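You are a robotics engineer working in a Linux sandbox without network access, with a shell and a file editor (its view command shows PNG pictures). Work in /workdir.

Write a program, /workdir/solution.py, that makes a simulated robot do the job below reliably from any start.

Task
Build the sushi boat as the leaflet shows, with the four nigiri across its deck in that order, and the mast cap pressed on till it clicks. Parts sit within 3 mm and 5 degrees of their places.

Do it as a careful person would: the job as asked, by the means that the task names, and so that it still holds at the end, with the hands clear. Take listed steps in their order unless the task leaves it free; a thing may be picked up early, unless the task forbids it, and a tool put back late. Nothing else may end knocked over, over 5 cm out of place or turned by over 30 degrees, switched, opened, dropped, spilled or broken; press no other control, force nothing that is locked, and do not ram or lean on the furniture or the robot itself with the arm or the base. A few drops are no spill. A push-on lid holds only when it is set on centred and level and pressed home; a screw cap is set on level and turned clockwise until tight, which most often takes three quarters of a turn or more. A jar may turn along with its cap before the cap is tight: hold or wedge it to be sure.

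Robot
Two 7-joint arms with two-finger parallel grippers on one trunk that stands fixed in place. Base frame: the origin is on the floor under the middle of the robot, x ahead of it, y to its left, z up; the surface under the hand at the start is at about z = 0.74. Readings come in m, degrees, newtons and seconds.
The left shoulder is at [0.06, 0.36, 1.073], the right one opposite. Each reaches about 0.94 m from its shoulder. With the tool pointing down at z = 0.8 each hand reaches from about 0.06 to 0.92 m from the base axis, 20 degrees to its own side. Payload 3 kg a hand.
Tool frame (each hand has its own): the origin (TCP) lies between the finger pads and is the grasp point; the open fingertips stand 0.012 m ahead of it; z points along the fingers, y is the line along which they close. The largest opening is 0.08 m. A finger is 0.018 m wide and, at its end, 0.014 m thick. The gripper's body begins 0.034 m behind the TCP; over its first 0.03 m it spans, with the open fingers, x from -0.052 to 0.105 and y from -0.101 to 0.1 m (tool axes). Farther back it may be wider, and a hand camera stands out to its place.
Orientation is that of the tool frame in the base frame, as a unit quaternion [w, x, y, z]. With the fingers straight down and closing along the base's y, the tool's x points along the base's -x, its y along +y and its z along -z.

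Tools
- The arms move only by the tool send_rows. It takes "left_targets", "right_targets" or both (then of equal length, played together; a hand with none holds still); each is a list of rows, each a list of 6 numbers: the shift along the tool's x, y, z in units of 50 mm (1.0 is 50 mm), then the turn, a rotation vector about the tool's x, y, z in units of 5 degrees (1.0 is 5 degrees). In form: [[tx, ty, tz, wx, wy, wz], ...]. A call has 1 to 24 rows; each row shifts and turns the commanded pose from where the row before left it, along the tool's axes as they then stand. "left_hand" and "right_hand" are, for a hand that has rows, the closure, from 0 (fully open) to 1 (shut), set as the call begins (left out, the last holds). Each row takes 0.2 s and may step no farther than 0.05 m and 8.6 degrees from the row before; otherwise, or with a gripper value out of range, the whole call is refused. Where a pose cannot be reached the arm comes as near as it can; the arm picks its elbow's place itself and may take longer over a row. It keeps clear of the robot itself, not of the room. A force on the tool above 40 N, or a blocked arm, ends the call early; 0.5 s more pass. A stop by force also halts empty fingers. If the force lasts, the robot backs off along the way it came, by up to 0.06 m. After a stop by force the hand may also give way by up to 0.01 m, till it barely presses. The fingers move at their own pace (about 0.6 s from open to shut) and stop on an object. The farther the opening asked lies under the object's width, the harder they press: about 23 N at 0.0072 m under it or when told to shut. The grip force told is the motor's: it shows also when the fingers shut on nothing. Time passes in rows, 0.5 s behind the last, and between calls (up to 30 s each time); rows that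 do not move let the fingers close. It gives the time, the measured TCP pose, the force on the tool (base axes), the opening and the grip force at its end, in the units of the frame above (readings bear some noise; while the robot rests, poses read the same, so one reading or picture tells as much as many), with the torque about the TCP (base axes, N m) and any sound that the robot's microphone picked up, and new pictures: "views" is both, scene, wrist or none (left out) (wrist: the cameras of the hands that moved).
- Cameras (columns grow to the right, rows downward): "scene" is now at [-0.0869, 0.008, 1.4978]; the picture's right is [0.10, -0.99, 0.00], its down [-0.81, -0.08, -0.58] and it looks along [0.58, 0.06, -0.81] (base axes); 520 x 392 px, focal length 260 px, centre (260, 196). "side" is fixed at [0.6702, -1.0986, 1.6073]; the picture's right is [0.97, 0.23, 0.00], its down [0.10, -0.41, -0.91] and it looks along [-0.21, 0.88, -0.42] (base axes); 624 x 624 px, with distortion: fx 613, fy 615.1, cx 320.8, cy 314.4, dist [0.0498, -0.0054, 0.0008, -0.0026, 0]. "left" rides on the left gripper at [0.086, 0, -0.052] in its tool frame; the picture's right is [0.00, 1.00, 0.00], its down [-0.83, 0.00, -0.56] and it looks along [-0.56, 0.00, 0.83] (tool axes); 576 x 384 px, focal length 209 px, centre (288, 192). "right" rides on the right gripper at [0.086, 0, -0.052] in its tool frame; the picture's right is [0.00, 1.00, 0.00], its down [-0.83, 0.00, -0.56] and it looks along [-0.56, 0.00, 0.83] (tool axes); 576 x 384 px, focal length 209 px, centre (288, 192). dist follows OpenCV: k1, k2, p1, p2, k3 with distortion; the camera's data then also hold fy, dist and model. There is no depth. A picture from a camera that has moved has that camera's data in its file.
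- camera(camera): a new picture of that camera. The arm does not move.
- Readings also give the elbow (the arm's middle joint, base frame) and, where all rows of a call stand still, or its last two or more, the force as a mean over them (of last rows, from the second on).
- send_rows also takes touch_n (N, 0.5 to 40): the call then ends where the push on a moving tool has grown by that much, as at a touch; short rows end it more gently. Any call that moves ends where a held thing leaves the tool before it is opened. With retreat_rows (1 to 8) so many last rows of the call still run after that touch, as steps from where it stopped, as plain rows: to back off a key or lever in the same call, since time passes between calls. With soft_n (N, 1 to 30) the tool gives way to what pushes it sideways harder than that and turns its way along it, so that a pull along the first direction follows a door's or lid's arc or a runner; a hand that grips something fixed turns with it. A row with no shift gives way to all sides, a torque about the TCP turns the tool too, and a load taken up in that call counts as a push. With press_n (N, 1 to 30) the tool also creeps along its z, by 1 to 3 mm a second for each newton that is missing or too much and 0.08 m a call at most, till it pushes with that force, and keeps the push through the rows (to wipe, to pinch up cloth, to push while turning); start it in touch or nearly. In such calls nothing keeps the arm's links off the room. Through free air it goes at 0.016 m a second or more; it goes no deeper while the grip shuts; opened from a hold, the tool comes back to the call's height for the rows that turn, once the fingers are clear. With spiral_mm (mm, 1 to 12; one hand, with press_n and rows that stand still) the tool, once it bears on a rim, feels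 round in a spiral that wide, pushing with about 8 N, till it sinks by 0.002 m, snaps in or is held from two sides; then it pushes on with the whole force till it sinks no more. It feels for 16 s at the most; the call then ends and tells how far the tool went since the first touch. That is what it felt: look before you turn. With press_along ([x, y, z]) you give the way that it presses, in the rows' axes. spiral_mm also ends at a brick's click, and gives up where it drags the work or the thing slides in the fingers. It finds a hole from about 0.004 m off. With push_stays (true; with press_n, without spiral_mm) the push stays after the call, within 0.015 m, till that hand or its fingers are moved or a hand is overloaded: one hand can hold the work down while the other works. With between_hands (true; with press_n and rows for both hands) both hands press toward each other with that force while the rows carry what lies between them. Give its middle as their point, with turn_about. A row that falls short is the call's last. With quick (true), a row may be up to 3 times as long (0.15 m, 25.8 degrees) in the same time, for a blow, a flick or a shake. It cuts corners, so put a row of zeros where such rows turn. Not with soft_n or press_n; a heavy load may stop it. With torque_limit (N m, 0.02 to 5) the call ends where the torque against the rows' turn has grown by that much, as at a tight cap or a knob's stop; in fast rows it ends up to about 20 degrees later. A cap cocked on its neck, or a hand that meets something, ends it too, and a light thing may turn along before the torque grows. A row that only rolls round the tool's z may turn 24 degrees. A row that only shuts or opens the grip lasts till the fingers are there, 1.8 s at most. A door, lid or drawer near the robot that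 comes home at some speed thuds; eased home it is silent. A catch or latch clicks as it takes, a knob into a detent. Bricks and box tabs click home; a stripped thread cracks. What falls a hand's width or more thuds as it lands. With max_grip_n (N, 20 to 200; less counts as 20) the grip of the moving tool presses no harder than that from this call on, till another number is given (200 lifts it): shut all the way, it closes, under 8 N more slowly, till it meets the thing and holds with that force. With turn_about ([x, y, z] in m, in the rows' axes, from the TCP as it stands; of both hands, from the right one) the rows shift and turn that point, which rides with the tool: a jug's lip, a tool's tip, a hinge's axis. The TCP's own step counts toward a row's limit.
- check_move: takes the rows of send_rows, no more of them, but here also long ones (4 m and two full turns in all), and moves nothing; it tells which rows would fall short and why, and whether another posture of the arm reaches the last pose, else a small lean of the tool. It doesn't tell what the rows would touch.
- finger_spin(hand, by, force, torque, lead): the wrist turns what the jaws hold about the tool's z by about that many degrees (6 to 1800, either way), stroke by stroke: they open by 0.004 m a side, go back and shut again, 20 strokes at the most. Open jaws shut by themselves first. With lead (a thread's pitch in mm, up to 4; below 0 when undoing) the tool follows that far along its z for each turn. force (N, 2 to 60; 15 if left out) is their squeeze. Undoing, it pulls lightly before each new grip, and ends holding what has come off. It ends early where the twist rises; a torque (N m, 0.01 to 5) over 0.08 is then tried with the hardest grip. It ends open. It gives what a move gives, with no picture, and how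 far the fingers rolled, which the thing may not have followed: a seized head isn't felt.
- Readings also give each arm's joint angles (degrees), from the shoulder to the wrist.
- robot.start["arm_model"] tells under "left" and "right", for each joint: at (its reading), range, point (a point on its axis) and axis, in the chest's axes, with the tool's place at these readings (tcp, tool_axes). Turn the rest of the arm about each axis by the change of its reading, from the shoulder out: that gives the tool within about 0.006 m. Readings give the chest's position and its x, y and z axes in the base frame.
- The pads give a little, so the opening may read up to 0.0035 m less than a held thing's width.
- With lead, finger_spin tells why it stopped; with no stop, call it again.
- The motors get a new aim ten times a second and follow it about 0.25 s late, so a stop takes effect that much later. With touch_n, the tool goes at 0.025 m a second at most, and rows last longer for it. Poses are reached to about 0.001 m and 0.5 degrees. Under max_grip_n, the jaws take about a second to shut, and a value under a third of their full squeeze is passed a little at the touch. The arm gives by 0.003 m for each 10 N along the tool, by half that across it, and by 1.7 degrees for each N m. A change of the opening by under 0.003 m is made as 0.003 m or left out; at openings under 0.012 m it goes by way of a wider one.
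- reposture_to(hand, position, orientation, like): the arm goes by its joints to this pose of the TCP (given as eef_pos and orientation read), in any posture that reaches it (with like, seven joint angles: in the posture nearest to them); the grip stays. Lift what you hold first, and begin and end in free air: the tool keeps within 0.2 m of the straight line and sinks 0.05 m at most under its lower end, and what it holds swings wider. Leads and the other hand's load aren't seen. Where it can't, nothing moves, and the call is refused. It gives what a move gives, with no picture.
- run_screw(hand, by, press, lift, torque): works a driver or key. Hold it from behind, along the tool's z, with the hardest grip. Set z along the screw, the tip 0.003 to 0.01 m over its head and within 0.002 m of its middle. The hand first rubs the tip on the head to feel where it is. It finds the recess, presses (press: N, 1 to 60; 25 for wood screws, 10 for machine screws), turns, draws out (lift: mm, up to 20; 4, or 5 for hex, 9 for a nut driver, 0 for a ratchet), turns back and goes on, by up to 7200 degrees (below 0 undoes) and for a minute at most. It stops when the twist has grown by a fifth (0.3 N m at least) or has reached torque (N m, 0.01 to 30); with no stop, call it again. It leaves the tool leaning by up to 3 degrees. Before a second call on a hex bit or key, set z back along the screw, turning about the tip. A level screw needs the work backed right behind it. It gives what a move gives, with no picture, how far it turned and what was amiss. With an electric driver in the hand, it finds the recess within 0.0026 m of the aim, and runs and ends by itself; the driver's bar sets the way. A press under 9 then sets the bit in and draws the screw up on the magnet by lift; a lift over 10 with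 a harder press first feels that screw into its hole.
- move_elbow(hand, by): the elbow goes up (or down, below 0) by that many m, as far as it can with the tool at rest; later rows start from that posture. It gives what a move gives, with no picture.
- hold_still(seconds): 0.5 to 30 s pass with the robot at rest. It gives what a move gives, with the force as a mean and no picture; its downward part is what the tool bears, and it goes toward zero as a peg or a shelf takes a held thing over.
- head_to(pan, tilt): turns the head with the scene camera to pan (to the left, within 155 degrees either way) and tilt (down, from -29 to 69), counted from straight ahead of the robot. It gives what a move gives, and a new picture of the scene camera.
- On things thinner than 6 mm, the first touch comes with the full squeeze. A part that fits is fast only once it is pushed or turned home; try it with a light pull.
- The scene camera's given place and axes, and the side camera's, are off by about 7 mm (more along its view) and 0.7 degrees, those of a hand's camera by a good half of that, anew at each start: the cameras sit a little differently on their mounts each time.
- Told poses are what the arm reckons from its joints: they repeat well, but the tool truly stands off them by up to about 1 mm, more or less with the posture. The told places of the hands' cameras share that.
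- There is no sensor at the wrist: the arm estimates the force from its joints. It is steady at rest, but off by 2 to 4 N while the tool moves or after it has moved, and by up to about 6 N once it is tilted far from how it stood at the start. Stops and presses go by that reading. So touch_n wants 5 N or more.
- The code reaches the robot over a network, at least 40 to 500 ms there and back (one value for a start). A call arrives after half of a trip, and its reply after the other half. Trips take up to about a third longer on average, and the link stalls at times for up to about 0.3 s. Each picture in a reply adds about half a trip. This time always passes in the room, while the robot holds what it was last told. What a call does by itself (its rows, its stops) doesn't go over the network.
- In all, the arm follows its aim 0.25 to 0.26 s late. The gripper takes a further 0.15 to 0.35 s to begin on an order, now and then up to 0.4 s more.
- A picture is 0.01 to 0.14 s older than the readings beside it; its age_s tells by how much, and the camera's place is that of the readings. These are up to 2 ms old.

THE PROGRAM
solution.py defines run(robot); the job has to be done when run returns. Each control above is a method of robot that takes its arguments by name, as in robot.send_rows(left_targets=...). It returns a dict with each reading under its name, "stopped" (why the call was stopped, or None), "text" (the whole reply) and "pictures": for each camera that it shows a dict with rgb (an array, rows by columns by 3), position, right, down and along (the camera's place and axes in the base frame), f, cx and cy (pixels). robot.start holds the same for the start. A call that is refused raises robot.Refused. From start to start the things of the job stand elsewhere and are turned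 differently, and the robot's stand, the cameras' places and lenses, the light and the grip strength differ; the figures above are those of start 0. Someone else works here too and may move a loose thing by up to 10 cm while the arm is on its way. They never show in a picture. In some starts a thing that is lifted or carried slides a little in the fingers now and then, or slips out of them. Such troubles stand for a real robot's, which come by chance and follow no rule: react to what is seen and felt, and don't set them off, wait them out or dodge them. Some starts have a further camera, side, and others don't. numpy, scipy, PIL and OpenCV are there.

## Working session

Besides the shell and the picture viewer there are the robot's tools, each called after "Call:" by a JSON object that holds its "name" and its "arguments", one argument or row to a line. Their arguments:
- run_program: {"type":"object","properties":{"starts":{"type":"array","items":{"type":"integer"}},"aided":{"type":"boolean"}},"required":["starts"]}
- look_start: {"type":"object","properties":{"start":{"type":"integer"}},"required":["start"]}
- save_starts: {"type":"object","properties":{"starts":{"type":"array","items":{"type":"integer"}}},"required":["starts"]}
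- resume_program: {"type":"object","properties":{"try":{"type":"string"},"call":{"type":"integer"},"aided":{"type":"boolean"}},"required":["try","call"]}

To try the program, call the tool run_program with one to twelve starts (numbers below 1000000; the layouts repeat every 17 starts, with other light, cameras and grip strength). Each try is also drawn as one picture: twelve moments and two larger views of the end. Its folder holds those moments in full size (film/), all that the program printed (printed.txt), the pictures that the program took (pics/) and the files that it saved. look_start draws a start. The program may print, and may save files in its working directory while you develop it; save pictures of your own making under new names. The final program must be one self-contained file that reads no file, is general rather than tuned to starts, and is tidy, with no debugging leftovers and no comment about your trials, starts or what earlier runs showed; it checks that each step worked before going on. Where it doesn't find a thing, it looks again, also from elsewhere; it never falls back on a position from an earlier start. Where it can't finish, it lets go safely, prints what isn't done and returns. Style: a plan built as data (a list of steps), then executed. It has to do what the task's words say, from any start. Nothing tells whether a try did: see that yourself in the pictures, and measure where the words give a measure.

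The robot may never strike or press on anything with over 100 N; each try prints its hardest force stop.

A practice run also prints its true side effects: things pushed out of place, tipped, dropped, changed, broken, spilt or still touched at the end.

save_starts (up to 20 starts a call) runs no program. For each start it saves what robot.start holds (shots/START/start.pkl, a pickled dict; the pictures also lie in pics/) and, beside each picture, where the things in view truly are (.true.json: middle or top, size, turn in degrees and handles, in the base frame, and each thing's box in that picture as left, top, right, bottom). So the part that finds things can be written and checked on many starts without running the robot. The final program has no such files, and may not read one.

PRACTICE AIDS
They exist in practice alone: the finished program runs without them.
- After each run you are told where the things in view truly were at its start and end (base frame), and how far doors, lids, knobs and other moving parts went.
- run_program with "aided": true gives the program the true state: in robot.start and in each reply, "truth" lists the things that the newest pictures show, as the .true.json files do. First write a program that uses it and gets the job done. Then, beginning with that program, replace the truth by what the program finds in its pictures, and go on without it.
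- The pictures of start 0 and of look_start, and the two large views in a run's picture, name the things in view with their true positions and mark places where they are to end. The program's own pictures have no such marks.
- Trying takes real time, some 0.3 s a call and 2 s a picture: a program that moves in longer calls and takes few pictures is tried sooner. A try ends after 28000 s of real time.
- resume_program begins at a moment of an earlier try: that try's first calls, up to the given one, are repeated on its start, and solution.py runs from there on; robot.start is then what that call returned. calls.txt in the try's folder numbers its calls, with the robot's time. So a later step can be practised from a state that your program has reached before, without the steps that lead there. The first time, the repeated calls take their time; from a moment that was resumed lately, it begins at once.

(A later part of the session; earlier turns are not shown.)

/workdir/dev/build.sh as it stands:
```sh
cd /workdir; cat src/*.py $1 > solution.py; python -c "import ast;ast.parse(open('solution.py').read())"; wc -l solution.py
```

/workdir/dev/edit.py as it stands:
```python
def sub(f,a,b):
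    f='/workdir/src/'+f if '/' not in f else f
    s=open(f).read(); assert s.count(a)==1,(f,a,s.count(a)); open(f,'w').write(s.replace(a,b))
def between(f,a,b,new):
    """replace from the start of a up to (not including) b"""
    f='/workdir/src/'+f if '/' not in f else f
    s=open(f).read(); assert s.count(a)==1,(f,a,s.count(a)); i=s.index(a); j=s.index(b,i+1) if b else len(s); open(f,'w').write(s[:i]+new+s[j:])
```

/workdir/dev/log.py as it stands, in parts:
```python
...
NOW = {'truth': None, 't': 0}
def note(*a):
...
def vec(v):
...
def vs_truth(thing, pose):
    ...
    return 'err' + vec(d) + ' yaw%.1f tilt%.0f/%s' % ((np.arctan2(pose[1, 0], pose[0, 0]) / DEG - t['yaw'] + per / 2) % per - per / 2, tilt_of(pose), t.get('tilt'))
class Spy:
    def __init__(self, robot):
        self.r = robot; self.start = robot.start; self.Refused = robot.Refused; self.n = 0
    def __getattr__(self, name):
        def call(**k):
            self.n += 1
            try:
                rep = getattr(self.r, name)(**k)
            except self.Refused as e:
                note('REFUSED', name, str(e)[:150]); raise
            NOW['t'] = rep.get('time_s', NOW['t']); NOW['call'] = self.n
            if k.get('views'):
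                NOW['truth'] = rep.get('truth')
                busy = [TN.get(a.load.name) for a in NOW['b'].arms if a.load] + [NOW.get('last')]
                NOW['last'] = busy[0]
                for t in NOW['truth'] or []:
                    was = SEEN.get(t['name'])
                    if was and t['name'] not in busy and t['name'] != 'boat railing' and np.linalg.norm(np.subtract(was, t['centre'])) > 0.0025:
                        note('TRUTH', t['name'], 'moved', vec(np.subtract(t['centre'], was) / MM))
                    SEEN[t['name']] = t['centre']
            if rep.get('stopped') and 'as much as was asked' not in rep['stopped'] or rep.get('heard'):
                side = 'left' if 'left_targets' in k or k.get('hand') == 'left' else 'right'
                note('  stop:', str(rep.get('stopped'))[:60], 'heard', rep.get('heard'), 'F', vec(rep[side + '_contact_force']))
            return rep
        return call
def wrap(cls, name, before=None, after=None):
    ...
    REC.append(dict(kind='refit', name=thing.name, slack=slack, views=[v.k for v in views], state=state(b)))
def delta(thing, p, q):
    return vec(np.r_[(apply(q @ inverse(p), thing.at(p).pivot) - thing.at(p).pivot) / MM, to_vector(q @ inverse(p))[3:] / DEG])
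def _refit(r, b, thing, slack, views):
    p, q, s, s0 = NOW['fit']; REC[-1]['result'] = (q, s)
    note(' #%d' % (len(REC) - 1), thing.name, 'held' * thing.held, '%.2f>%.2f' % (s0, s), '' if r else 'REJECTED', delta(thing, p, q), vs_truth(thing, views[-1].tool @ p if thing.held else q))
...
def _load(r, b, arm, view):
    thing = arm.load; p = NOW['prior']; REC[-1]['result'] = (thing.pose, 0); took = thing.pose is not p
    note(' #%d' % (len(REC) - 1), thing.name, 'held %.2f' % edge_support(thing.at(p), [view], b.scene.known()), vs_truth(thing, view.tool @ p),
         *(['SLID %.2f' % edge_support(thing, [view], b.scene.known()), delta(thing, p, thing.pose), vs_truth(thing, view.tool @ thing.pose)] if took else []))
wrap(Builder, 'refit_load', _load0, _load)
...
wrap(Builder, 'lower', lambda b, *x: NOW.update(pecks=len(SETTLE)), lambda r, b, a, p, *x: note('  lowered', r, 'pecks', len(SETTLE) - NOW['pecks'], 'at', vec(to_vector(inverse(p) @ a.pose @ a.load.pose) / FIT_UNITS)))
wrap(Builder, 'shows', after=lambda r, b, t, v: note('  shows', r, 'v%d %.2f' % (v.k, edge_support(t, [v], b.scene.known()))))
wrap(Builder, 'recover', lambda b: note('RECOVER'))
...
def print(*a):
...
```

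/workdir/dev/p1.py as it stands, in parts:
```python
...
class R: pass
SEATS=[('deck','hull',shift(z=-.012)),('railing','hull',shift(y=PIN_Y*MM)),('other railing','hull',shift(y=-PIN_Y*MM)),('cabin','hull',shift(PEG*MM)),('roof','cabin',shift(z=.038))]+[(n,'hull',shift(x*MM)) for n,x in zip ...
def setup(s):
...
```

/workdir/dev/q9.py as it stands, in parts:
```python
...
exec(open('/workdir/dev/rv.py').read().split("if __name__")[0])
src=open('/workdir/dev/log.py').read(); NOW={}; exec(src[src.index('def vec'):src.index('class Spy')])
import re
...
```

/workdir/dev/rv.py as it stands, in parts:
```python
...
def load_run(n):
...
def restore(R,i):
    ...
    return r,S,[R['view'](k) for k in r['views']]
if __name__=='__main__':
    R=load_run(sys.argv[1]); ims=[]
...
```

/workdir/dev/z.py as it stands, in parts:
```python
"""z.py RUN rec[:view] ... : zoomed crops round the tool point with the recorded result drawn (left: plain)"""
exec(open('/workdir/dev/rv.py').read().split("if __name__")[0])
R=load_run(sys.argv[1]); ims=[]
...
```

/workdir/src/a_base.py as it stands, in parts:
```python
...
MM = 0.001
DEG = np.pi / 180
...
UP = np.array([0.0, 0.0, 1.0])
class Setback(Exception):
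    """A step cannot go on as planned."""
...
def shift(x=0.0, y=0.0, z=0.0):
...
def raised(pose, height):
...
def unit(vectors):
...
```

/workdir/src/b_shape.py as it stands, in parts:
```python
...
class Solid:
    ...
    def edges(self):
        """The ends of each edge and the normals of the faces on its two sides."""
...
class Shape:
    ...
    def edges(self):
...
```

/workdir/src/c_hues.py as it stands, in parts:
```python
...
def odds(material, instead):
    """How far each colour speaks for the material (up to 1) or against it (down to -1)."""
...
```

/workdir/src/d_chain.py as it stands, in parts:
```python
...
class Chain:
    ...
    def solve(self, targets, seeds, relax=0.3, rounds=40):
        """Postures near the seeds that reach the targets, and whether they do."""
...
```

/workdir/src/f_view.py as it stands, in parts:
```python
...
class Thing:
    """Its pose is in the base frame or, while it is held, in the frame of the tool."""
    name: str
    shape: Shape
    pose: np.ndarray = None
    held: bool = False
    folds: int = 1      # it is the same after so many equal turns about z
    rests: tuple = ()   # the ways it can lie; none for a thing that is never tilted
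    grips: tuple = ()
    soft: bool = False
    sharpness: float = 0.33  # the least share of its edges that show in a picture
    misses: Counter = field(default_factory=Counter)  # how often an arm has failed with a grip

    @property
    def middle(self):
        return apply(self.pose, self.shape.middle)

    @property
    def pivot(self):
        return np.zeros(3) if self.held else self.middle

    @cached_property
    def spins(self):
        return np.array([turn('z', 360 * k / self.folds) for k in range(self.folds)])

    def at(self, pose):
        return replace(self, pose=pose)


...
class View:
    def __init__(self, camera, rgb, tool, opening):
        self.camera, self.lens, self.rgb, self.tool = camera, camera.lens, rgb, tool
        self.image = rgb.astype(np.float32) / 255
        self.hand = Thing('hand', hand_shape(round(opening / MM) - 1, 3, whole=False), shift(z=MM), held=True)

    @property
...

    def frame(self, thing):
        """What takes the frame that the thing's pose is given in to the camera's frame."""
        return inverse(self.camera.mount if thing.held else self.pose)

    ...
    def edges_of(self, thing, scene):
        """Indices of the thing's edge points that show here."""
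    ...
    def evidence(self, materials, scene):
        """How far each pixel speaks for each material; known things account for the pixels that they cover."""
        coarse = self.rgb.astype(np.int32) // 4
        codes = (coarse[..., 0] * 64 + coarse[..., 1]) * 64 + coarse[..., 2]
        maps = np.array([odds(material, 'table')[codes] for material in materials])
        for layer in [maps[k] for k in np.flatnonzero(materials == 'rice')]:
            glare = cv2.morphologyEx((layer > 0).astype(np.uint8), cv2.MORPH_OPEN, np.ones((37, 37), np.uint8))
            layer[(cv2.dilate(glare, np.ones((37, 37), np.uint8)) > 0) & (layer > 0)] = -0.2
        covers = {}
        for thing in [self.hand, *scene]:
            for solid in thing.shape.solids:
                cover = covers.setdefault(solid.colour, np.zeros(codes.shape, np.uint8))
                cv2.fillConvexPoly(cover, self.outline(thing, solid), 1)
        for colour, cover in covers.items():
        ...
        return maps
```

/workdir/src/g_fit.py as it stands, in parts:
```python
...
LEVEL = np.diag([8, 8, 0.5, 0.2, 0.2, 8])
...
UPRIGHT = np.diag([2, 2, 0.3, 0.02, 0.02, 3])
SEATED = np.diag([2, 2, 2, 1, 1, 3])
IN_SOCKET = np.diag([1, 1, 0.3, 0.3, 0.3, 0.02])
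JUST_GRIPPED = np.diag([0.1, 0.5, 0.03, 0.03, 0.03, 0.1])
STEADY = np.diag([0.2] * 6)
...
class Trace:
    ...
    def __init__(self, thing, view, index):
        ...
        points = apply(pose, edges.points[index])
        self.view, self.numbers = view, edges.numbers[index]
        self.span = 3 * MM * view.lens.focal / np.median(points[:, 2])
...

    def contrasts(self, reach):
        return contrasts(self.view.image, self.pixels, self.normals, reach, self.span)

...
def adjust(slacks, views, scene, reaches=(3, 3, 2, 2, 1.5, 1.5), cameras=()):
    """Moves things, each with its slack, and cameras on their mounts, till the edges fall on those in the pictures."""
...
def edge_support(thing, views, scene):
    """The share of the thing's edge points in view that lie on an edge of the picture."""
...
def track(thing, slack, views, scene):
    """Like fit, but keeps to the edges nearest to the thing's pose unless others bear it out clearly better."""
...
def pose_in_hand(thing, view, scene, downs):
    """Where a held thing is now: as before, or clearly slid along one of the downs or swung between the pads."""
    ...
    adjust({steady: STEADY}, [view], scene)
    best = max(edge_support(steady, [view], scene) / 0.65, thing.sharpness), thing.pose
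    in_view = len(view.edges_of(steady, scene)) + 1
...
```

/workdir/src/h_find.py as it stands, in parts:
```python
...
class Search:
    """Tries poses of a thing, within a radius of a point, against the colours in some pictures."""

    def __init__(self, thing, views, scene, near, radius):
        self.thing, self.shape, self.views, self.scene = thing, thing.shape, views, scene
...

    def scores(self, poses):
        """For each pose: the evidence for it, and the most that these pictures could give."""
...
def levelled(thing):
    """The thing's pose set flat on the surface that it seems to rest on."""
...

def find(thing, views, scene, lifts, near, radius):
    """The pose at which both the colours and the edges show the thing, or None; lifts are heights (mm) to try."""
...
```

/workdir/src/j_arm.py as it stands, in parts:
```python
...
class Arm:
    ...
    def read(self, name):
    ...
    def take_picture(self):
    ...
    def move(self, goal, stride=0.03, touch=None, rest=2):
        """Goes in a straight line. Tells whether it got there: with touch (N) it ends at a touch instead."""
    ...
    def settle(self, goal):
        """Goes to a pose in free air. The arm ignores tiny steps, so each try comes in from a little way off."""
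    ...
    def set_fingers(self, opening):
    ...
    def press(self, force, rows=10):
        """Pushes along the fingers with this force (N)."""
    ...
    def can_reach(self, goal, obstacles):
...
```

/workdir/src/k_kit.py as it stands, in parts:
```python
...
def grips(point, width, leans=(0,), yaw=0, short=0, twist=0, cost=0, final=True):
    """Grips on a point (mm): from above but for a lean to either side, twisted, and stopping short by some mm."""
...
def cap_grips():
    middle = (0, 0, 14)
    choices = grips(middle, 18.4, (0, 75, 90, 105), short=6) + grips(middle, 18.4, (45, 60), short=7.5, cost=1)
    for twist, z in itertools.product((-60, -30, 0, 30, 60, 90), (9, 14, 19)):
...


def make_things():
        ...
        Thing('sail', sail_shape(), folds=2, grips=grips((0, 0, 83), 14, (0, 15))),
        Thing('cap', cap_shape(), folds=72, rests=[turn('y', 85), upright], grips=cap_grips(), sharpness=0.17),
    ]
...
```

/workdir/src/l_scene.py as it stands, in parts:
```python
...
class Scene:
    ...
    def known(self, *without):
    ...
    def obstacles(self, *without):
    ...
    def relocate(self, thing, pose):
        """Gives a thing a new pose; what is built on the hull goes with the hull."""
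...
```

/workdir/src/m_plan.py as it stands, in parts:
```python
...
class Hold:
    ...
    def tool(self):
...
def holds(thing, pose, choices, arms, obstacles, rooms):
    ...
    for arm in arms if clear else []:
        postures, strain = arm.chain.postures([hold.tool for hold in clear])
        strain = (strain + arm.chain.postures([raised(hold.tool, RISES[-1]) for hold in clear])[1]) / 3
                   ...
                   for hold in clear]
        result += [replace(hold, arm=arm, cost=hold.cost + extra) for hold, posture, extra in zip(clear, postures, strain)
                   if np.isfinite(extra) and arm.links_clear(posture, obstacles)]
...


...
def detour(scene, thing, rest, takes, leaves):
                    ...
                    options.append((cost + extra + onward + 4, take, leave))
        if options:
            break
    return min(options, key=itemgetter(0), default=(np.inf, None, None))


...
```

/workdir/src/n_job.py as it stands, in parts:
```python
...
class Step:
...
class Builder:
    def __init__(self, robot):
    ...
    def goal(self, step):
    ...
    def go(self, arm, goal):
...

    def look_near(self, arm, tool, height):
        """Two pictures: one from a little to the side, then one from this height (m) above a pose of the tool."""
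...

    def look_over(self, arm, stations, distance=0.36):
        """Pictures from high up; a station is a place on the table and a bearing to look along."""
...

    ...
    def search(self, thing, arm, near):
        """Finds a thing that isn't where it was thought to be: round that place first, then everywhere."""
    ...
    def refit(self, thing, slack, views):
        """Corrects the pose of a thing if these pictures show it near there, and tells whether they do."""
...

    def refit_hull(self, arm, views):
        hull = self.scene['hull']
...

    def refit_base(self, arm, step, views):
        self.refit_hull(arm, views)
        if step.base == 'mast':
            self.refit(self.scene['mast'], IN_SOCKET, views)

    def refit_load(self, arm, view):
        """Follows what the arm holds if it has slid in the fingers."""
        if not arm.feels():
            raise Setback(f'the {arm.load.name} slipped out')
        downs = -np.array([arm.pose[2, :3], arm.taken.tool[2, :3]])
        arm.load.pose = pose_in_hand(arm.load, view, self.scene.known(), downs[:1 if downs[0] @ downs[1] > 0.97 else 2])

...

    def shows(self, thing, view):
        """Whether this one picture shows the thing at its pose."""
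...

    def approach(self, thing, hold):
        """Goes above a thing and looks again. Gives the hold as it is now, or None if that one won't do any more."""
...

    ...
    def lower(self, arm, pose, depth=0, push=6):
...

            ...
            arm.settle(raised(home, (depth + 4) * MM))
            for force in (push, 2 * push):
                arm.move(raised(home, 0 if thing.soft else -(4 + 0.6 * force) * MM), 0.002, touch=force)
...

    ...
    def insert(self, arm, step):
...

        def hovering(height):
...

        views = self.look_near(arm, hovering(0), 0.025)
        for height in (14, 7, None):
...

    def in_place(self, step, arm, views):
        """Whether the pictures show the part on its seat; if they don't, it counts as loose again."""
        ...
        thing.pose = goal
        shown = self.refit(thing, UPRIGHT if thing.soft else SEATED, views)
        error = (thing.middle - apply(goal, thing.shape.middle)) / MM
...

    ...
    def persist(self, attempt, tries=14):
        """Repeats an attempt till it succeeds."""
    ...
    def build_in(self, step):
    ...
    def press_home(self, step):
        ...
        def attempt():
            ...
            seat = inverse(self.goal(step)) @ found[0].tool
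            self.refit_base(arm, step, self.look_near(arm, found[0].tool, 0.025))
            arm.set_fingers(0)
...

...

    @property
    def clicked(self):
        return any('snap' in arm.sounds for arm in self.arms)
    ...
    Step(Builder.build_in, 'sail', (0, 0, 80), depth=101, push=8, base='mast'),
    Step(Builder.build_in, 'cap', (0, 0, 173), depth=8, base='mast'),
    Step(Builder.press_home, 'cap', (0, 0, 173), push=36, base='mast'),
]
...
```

View /workdir/v/d.png

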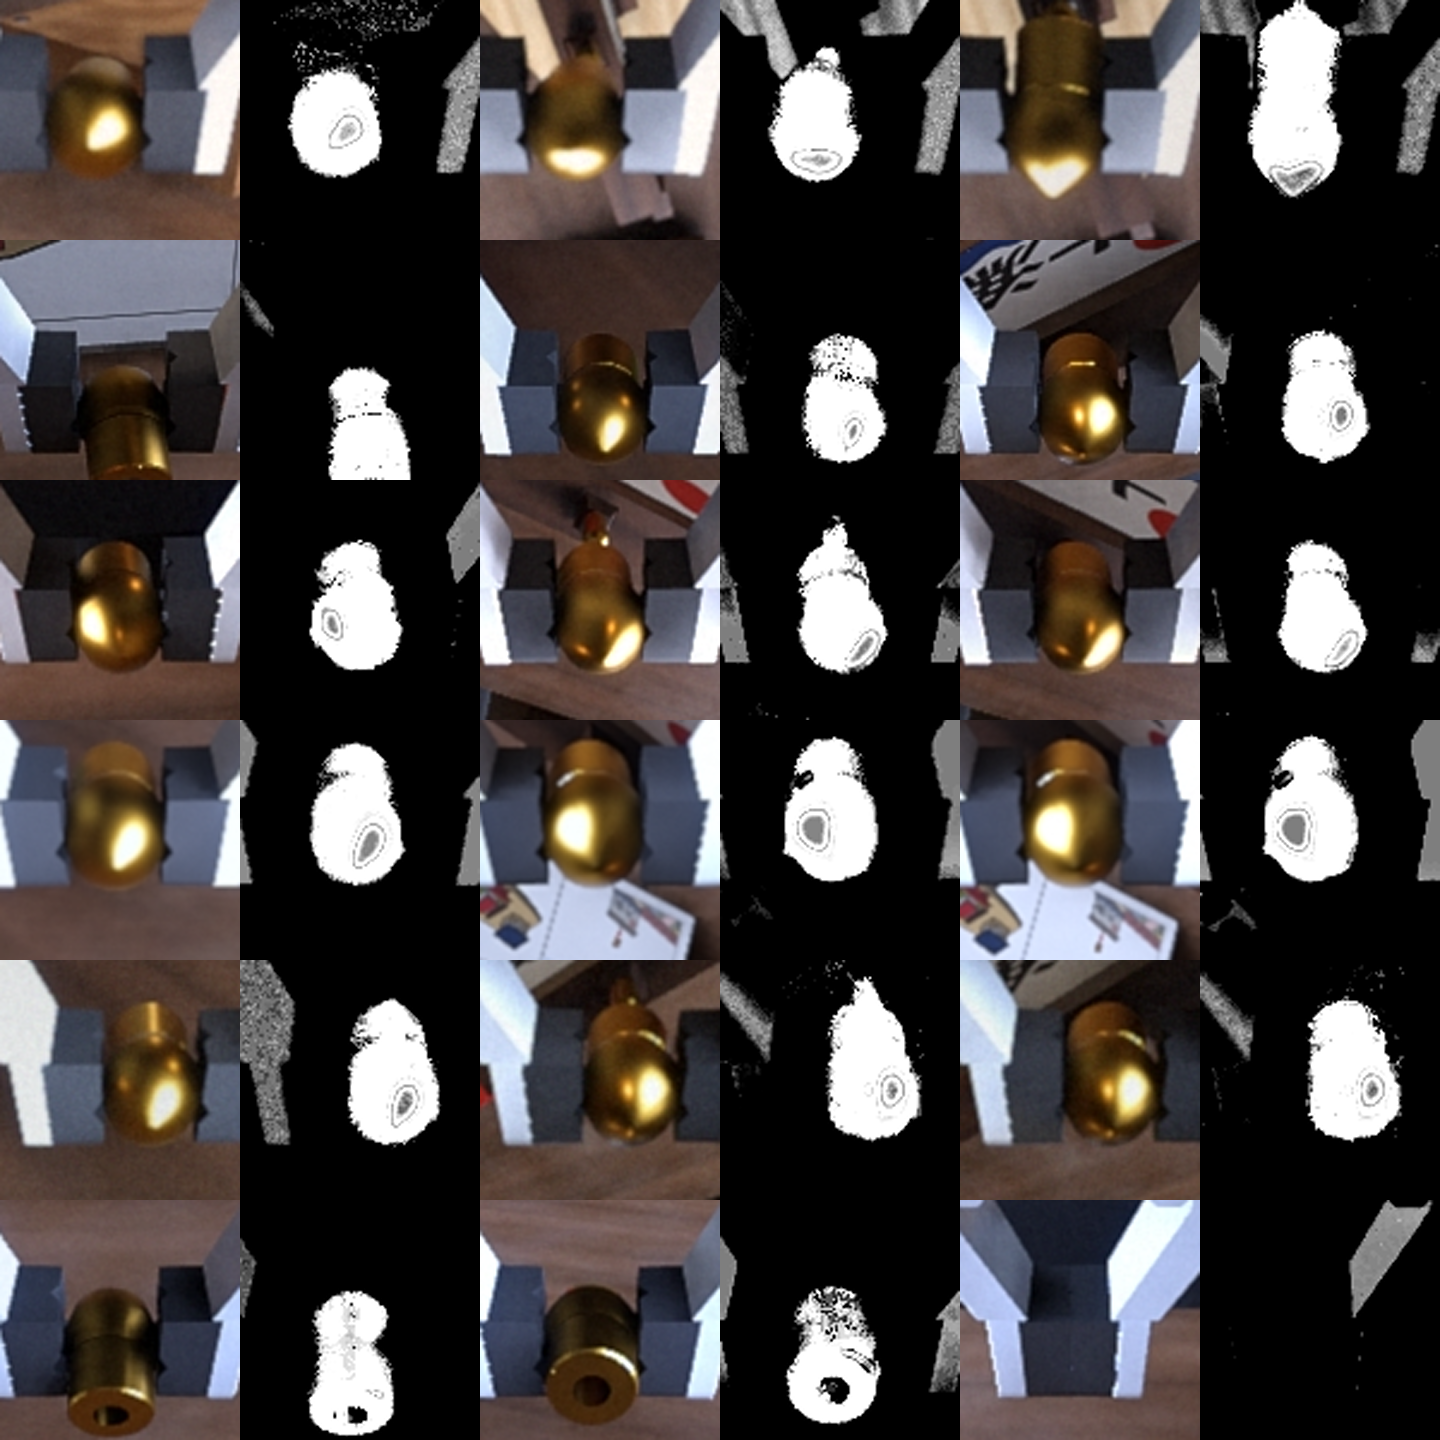

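```bash
cd /workdir && export OMP_NUM_THREADS=1 OPENBLAS_NUM_THREADS=1 && python - <<'E'
exec(open('dev/edit.py').read())
sub('f_view.py','''    sharpness: float = 0.33''','''    shiny: bool = False
    sharpness: float = 0.33''')
sub('f_view.py','''        self.image = rgb.astype(np.float32) / 255
''','''        self.image = rgb.astype(np.float32) / 255
        self.codes = rgb.astype(np.int32) // 4 @ np.array([64 * 64, 64, 1], np.int32)
''')
sub('f_view.py','''    def frame(self, thing):''','''    @cached_property
    def brass(self):
        """The silhouettes of what is made of brass, without the highlights that would pass for edges."""
        patches = cv2.medianBlur(odds('brass', 'table')[self.codes], 3)
        return 0.2 * cv2.GaussianBlur(np.minimum(patches, 0.3), (0, 0), 0.7)[..., None]

    def frame(self, thing):''')
sub('f_view.py','''        coarse = self.rgb.astype(np.int32) // 4
        codes = (coarse[..., 0] * 64 + coarse[..., 1]) * 64 + coarse[..., 2]
''','''        codes = self.codes
''')
sub('g_fit.py',"self.view, self.numbers = view, edges.numbers[index]","self.image, self.numbers = view.brass if thing.shiny else view.image, edges.numbers[index]")
sub('g_fit.py',"contrasts(self.view.image,","contrasts(self.image,")
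sub('k_kit.py',"sharpness=0.17","shiny=True, sharpness=0.17")
E
cat > /tmp/x.py <<'E'
exec(open('/workdir/dev/rv.py').read().split("if __name__")[0])
src=open('/workdir/dev/log.py').read(); NOW={}; exec(src[src.index('def vec'):src.index('class Spy')]); exec(src[src.index('def delta'):src.index('def _refit(')])
for n in sys.argv[1:]:
    R=load_run(n); first={}
    for i,r in enumerate(R['rec']):
        if r['name']!='cap' or 'result' not in r or len(r['views'])>4: continue
        r,S,V=restore(R,i); t=S['cap']; NOW['truth']=R['views'][r['views'][-1]]['truth']; out=''
        if t.pose is None: continue
        p0=first.setdefault(r.get('ref'),t.pose) if r['kind']=='load' else t.pose
        for sh in (False,True):
            t.shiny=sh; t.pose=p0
            if r['kind']=='load':
                v=V[0]; downs=-np.array([v.tool[2,:3],R['views'][r['ref']]['tool'][2,:3]]); s0=edge_support(t,V,S.known())
                q=pose_in_hand(t,v,S.known(),downs[:1 if downs[0]@downs[1]>.97 else 2]); t.pose=q
                out+=' | %.2f '%s0+('SLID %.2f '%edge_support(t,V,S.known()) if q is not p0 else '')+vs_truth(t,v.tool@q).split(' yaw')[0]
            elif r['kind']=='spot':
                t.pose=find(t,V,S.known(t),(0,12,52),t.middle,.14); out+=' | '+('NONE' if t.pose is None else '%.2f '%edge_support(t,V,S.known())+re.sub(r' yaw\S+','',vs_truth(t,t.pose)))
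            else:
                s=track(t,r['slack'],V,S.known()); out+=' | %.2f '%s+vs_truth(t,t.pose).split(' yaw')[0]
        print(n,i,r['kind'],out)
E
sed -i '1i import re' /tmp/x.py; (python /tmp/x.py 27_5 27_6 27_10 > /tmp/a.txt 2>&1 & python /tmp/x.py 25_8 26_6 > /tmp/b.txt 2>&1; wait); cat /tmp/a.txt /tmp/b.txt | cut -c1-130
```

```text
27_5 140 spot  | 0.44 err[-1.2 0.4 -0.6] tilt85/85 | 0.59 err[-1.2 0.1 -0.2] tilt78/85
27_5 141 load  | 0.18 err[-0.6 -0.3 -0.9] | 0.18 SLID 0.32 err[-0.7 -0.1 0.1]
27_5 142 load  | 0.23 SLID 0.41 err[0.1 -0.7 -5.1] | 0.27 err[0.3 -0.1 0.2]
27_5 145 load  | 0.23 err[-0.1 0.1 -0.4] | 0.28 err[-0.1 0.1 -0.4]
27_5 148 load  | 0.22 SLID 0.42 err[-0.2 -0.3 -4.5] | 0.30 err[-0.1 -0.2 0.2]
27_5 151 load  | 0.18 SLID 0.36 err[-0.3 -0.4 -3.4] | 0.30 err[-0.5 -0.8 -0.0]
27_5 152 load  | 0.18 err[-1.1 -1.1 -2.8] | 0.10 SLID 0.25 err[-1.6 -2.8 -3.6]
27_5 155 refit  | 0.18 err[69.5 133.6 217.6] | 0.05 err[69.3 133.1 217.8]
27_6 112 spot  | 0.48 err[0.3 0.6 -0.2] tilt85/85 | 0.51 err[0.3 0.3 0.6] tilt85/85
27_6 113 load  | 0.21 err[2.5 0.3 -0.1] | 0.12 SLID 0.27 err[2.5 0.4 -3.7]
27_6 114 load  | 0.20 err[-0.6 3.1 0.1] | 0.03 SLID 0.27 err[-0.9 3.1 -4.0]
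27_6 141 spot  | 0.57 err[0.3 -0.2 -0.3] tilt85/85 | 0.52 err[0.0 0.2 -0.1] tilt85/85
27_6 142 spot  | 0.52 err[0.2 -0.2 -0.2] tilt85/85 | 0.48 err[0.1 -0.2 -0.5] tilt85/85
27_6 143 load  | 0.41 err[0.3 -0.2 -0.5] | 0.18 err[0.3 -0.2 -0.5]
27_6 146 spot  | 0.38 err[-0.5 -0.2 0.8] tilt79/86 | 0.51 err[-0.5 -0.5 -0.3] tilt85/86
27_6 147 load  | 0.16 err[0.9 -1.2 0.7] | 0.12 SLID 0.23 err[0.3 -1.2 0.7]
27_6 148 load  | 0.14 err[-0.5 -1.7 0.3] | 0.21 err[-0.5 -1.7 0.3]
27_6 149 spot  | 0.39 err[-0.3 -0.2 -0.4] tilt85/85 | 0.49 err[-0.3 0.0 -0.3] tilt85/85
27_6 150 spot  | 0.34 err[-0.2 -0.2 -0.6] tilt85/85 | 0.51 err[-0.4 -0.0 -0.3] tilt85/85
27_6 151 load  | 0.24 err[-0.6 0.0 -0.8] | 0.26 err[-0.6 0.0 -0.8]
27_6 152 load  | 0.29 err[-0.1 0.4 -0.1] | 0.18 SLID 0.40 err[-4.5 2.8 -6.6]
27_6 155 load  | 0.24 err[0.0 0.5 -0.3] | 0.13 SLID 0.35 err[-5.8 3.5 -7.9]
27_6 158 load  | 0.21 err[0.0 0.3 0.1] | 0.18 SLID 0.37 err[-7.2 4.0 -8.7]
27_6 161 load  | 0.24 err[-0.6 -0.1 -0.2] | 0.14 SLID 0.44 err[-5.1 2.1 -6.6]
27_6 164 refit  | 0.50 err[-0.1 0.8 0.4] | 0.65 err[-0.9 0.9 -2.7]
27_10 146 spot  | 0.32 err[-0.3 0.3 -0.3] tilt85/85 | 0.49 err[0.2 -0.2 -0.0] tilt85/85
27_10 147 load  | 0.28 err[0.4 0.3 -0.0] | 0.36 err[0.4 0.3 -0.0]
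27_10 148 load  | 0.31 err[-0.6 -0.0 0.4] | 0.17 err[-0.6 -0.0 0.4]
27_10 151 load  | 0.33 err[-0.6 -0.3 0.5] | 0.18 err[-0.6 -0.3 0.5]
27_10 154 load  | 0.34 err[0.1 -0.1 0.1] | 0.22 err[0.1 -0.1 0.1]
27_10 157 load  | 0.30 err[-0.5 -0.6 0.9] | 0.13 SLID 0.39 err[-8.4 -4.4 -9.5]
27_10 160 refit  | 0.24 err[0.2 -1.0 0.8] | 0.50 err[0.3 -0.9 0.6]
25_8 188 spot  | 0.53 err[-0.8 -1.4 -0.2] tilt85/85 | 0.44 err[-1.0 -2.1 -1.4] tilt72/85
25_8 189 spot  | 0.47 err[-0.5 -0.8 -0.4] tilt85/85 | 0.50 err[-0.9 -0.8 0.3] tilt76/85
25_8 190 load  | 0.26 err[-0.0 -1.1 -0.7] | 0.19 err[-0.0 -1.1 -0.7]
25_8 191 load  | 0.21 err[0.2 -0.4 -0.3] | 0.11 SLID 0.38 err[1.2 -0.3 -4.0]
25_8 194 load  | 0.29 err[0.9 -0.2 -0.3] | 0.09 SLID 0.40 err[3.0 0.7 -5.6]
25_8 197 load  | 0.28 err[-0.2 -0.3 -0.7] | 0.09 SLID 0.42 err[1.3 -0.1 -4.9]
25_8 200 load  | 0.29 err[0.8 -0.8 -0.7] | 0.10 SLID 0.40 err[2.9 0.1 -6.2]
25_8 201 load  | 0.28 err[0.9 -0.3 -0.6] | 0.09 SLID 0.36 err[3.6 1.1 -7.2]
25_8 202 load  | 0.28 err[0.0 -1.1 0.2] | 0.09 SLID 0.44 err[3.6 0.6 -7.9]
25_8 205 load  | 0.24 SLID 0.43 err[0.0 -0.6 -1.1] | 0.09 SLID 0.37 err[1.9 -0.1 -5.2]
25_8 208 load  | 0.29 err[0.4 -0.7 -0.6] | 0.09 SLID 0.38 err[1.4 -0.6 -4.3]
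25_8 211 load  | 0.30 err[0.3 -0.5 -0.3] | 0.10 SLID 0.32 err[2.7 0.7 -6.2]
Traceback (most recent call last):
  File "/tmp/x.py", line 20, in <module>
    s=track(t,r['slack'],V,S.known()); out+=' | %.2f '%s+vs_truth(t,t.pose).split(' yaw')[0]
  File "/workdir/src/g_fit.py", line 121, in track
    adjust({near: slack}, views, scene)
    ~~~~~~^^^^^^^^^^^^^^^^^^^^^^^^^^^^^
  File "/workdir/src/g_fit.py", line 79, in adjust
    stiffness = stiffness_of(*slacks.values(), *[MOUNT_SLACK] * len(cameras))
  File "/workdir/src/g_fit.py", line 19, in stiffness_of
    return block_diag(*(np.linalg.inv(slack.T @ slack) for slack in slacks))
  File "/workdir/src/g_fit.py", line 19, in <genexpr>
    return block_diag(*(np.linalg.inv(slack.T @ slack) for slack in slacks))
                                      ^^^^^^^
AttributeError: 'tuple' object has no attribute 'T'
```

```bash
cd /workdir && export OMP_NUM_THREADS=1 OPENBLAS_NUM_THREADS=1 && python - <<'E'
exec(open('dev/edit.py').read())
sub('f_view.py','''    shiny: bool = False
''','')
between('f_view.py','''    @cached_property
    def brass''','''    def frame(self, thing):''','')
sub('f_view.py','''        self.codes = rgb.astype(np.int32) // 4 @ np.array([64 * 64, 64, 1], np.int32)
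''','')
sub('f_view.py','''        codes = self.codes
''','''        codes = self.rgb // 4 @ np.array([64 * 64, 64, 1])
''')
sub('g_fit.py',"self.image, self.numbers = view.brass if thing.shiny else view.image, edges.numbers[index]","self.image, self.numbers = view.image, edges.numbers[index]")
sub('k_kit.py',"shiny=True, sharpness=0.17","sharpness=0.17")
sub('g_fit.py',"/ 0.65, thing.sharpness), thing.pose","/ 0.65, 0.55), thing.pose")
sub('h_find.py',"def __init__(self, thing, views, scene, near, radius):","def __init__(self, thing, views, scene, near=UP, radius=np.inf):")
sub('h_find.py','''def find(thing, views''','''def shows(thing, views, scene):
    """Whether the pictures show the thing at its pose: by its edges, or by some of them and by its colours."""
    trial = thing.at(thing.pose)
    adjust({trial: 3 * STEADY}, views, scene)
    support = edge_support(trial, views, scene)
    (colour,), _ = Search(trial, views, scene).scores(trial.pose[None])
    return support > 0.5 or (support > 0.6 * thing.sharpness and colour > 0.025 * len(views))


def find(thing, views''')
between('n_job.py','    def shows(self, thing, view):','    def approach(','''    def shows(self, thing, *views):
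        return shows(thing, views, self.scene.known(thing))

''')
between('n_job.py','    def look_near(','    def look_over(','''    def look_near(self, arm, tool, height, sides=1):
        """Pictures from one side or from both, and then from this height (m) above a pose of the tool."""
        aside, above = tool[:3, 1], raised(tool, height)
        back, views = unit(np.cross(aside, UP)), []
        level = max(0, -tool[:3, 2] @ back) ** 2
        for side in (1, -1):
            offsets = ((50 + 35 * level) * back + 35 * side * aside + (20 - 45 * level) * UP,
                       90 * level * back + 45 * side * aside + 30 * UP)
            poses = (shift(*offset * MM) @ above for offset in offsets if len(views) < sides)
            pose = next((pose for pose in poses if arm.can_reach(pose, self.scene.obstacles())), None)
            if pose is not None:
                self.go(arm, pose)
                views.append(arm.take_picture())
        self.go(arm, above)
        return views + [arm.take_picture()]

''')
between('n_job.py','    def refit_hull(','    def refit_load(','''    def refit_base(self, arm, step, views):
        """Corrects the pose of the hull, where it is in view, and of the part that the step builds on."""
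        scene, hull = self.scene, self.scene['hull']
        scene.relocate(hull, levelled(hull))
        in_view = sum(len(view.edges_of(hull, scene.known())) for view in views) > 60
        shown = not in_view or self.refit(hull, LEVEL, views)
        if not shown or (step.base != 'hull' and not self.refit(scene[step.base], IN_SOCKET, views)):
            self.search(hull, arm, hull.middle)
            raise Setback(f'the {step.base} was not where it had been')

''')
sub('n_job.py',"views = self.look_near(arm, hovering(0), 0.025)","views = self.look_near(arm, hovering(0), 0.025, sides=2)")
sub('n_job.py',"shown = self.refit(thing, UPRIGHT if thing.soft else SEATED, views)","shown = self.refit(thing, UPRIGHT if thing.soft else SEATED, views) and self.shows(thing, *views)")
sub('n_job.py',"for force in (push, 2 * push):","for force in (push, 2 * push)[:1 if thing.name == 'cap' else 2]:")
between('n_job.py',"            self.refit_base(arm, step, self.look_near(arm, found[0].tool, 0.025))","    @property\n    def clicked",'''            if not self.in_place(step, arm, self.look_near(arm, found[0].tool, 0.025, sides=2)):
                return self.build_in(step)
            arm.set_fingers(0)
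            arm.settle(raised(self.goal(step) @ seat, 0.006))
            touched = not arm.move(raised(arm.aim, -0.014), 0.002, touch=6)
            for force in (12, 18, 24, 30):
                if touched and not self.clicked:
                    arm.press(force)
            arm.move(raised(self.goal(step) @ seat, 0.04), 0.01)
            return self.clicked

        self.persist(lambda: self.clicked or attempt(), tries=5)

''')
sub('n_job.py',"Step(Builder.build_in, 'cap', (0, 0, 173), depth=8, base='mast'),","Step(Builder.build_in, 'cap', (0, 0, 93), depth=8, base='sail'),")
sub('n_job.py',"Step(Builder.press_home, 'cap', (0, 0, 173), push=36, base='mast'),","Step(Builder.press_home, 'cap', (0, 0, 93), depth=8, base='sail'),")
sub('k_kit.py',"grips(middle, 18.4, (0, 75, 90, 105), short=6) + grips(middle, 18.4, (45, 60), short=7.5, cost=1)",
 "grips(middle, 18.4, (0, 90), short=5.5) + grips(middle, 18.4, (75, 105), short=6.5, cost=1)\n    choices += grips(middle, 18.4, (45, 60), short=7.5, cost=2)")
sub('g_fit.py',"IN_SOCKET = np.diag([1, 1, 0.3, 0.3, 0.3, 0.02])","IN_SOCKET = np.diag([1, 1, 0.4, 0.3, 0.3, 0.5])")
# reachability on one branch, away from the folded elbow
between('m_plan.py',"        postures, strain = arm.chain.postures([hold.tool for hold in clear])","        result +=",'''        tools = np.array([hold.tool for hold in clear])
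        postures, strain = arm.chain.postures(tools)
        higher = postures
        for rise in (0.04, 0.08):
            higher, reached = arm.chain.solve(shift(z=rise) @ tools, higher, rounds=20)
            strain += np.where(reached & (higher[:, 3] < 162 * DEG), arm.chain.strain(higher) / 2, np.inf)
        strain = strain / 3 + 20 * np.maximum(0, -arm.outward * tools[:, 1, 3] - 0.15)
        strain += [1.5 * thing.misses[arm, hold.grip] ** 2 for hold in clear]
''')
sub('m_plan.py','''        if options:
            break
''','''        if any(cost < takes[0].cost + 14 for cost, _, _ in options):
            break
''')
s=open('dev/log.py').read()
s=s.replace("wrap(Builder, 'shows', after=lambda r, b, t, v: note('  shows', r, 'v%d %.2f' % (v.k, edge_support(t, [v], b.scene.known()))))",
"wrap(Builder, 'shows', after=lambda r, b, t, *v: note('  shows', r, 'v%d %.2f col%.3f' % (v[-1].k, edge_support(t, v, b.scene.known()), Search(t, v, b.scene.known(t)).scores(t.pose[None])[0][0] / len(v))))\n"
"wrap(Arm, 'move', lambda a, *x, **k: NOW.update(f0=a.read('contact_force')), lambda r, a, g, *x, **k: r or note('  touch', vec((a.pose - g)[:3, 3] / MM), 'F', vec(NOW['f0']), vec(a.read('contact_force'))))")
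open('dev/log.py','w').write(s)
E
sed -i "s/('cap','mast',shift(z=.1735))/('cap','sail',shift(z=.093))/" dev/p1.py
(python dev/p1.py 0 1 2 3 4 5 6 7 8 > /tmp/a.txt 2>&1 & python dev/p1.py 9 10 11 12 13 14 15 16 > /tmp/b.txt 2>&1; wait); cat /tmp/a.txt /tmp/b.txt | sed 's/[a-z]*:[lr][0-3]\(([0-9,]*)\)\? //g' | cut -c1-200
```

```text
 0 tuna:r5 omel:l5(37,20)w27>r0 cap:r6(5,90)  20s
 1 praw:l5(30,30) cap:r6(10,75)  13s
 2 mack:l4w27>l0 cap:r4(5,90)  19s
 3 cap:r4(5,90)  13s
 4 praw:l12(35,55)w60>r0 cap:r4(5,90)  16s
 5 tuna:l4(10,10) praw:l11(25,53)w60>l0 cap:r4(5,90)  17s
 6 tuna:l7 omel:l5w27>l0 cap:NONE! early:14(11,3.1)  31s
 7 omel:l4(30,30) mack:l7(30,30) cap:r11(10,10)w18>r4(5,90)  20s
 8 praw:l9(40,40)w27>r0 mack:l7(23,20) cap:l4(5,90)  21s
 9 othe:l4 roof:l4 cap:l14(11,11)w27>l4(5,90)  23s
10 rail:r9(15,15)w12>r0 tuna:l5w27>l0 mack:l7(30,30) cap:l4(5,90)  20s
11 cap:r4(5,90)  11s
12 othe:l4 tuna:r5 omel:l7(17,20) cap:l11(10,10)w18>l4(5,90)  24s
13 tuna:l8(25,25)w60>l10(45,33)w60>l0 omel:r21(35,43)w60>l4(10,10) praw:l4w27>l0 cap:r4(5,90)  32s
14 mack:l6 cap:r4(5,90)  13s
15 praw:l5(20,20) cap:r4(5,90)  12s
16 othe:r4 cap:r4(5,90)  12s
```

```bash
cd /workdir && bash dev/build.sh dev/log.py && cp solution.py keep/dev_028.py && cat > dev/sum.sh <<'E'
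# sum.sh RUN: the noteworthy lines of each log
for d in /workdir/runs/$1_start*; do echo "== $d $(grep -c 'IN PLACE' $d/log.txt) placed, pecks $(grep -o 'pecks [0-9]*' $d/log.txt | cut -d' ' -f2 | tr '\n' ' ')"; egrep "SLID|REJECTED|NOT |shows False|REFUSED|lowered False|TRUTH|thud" $d/log.txt | sed -E 's/ yaw[^ ]* tilt[^ ]*//g' | cut -c1-${2:-130} | head -${3:-14}; done
E
```

```text
2002 solution.py
```

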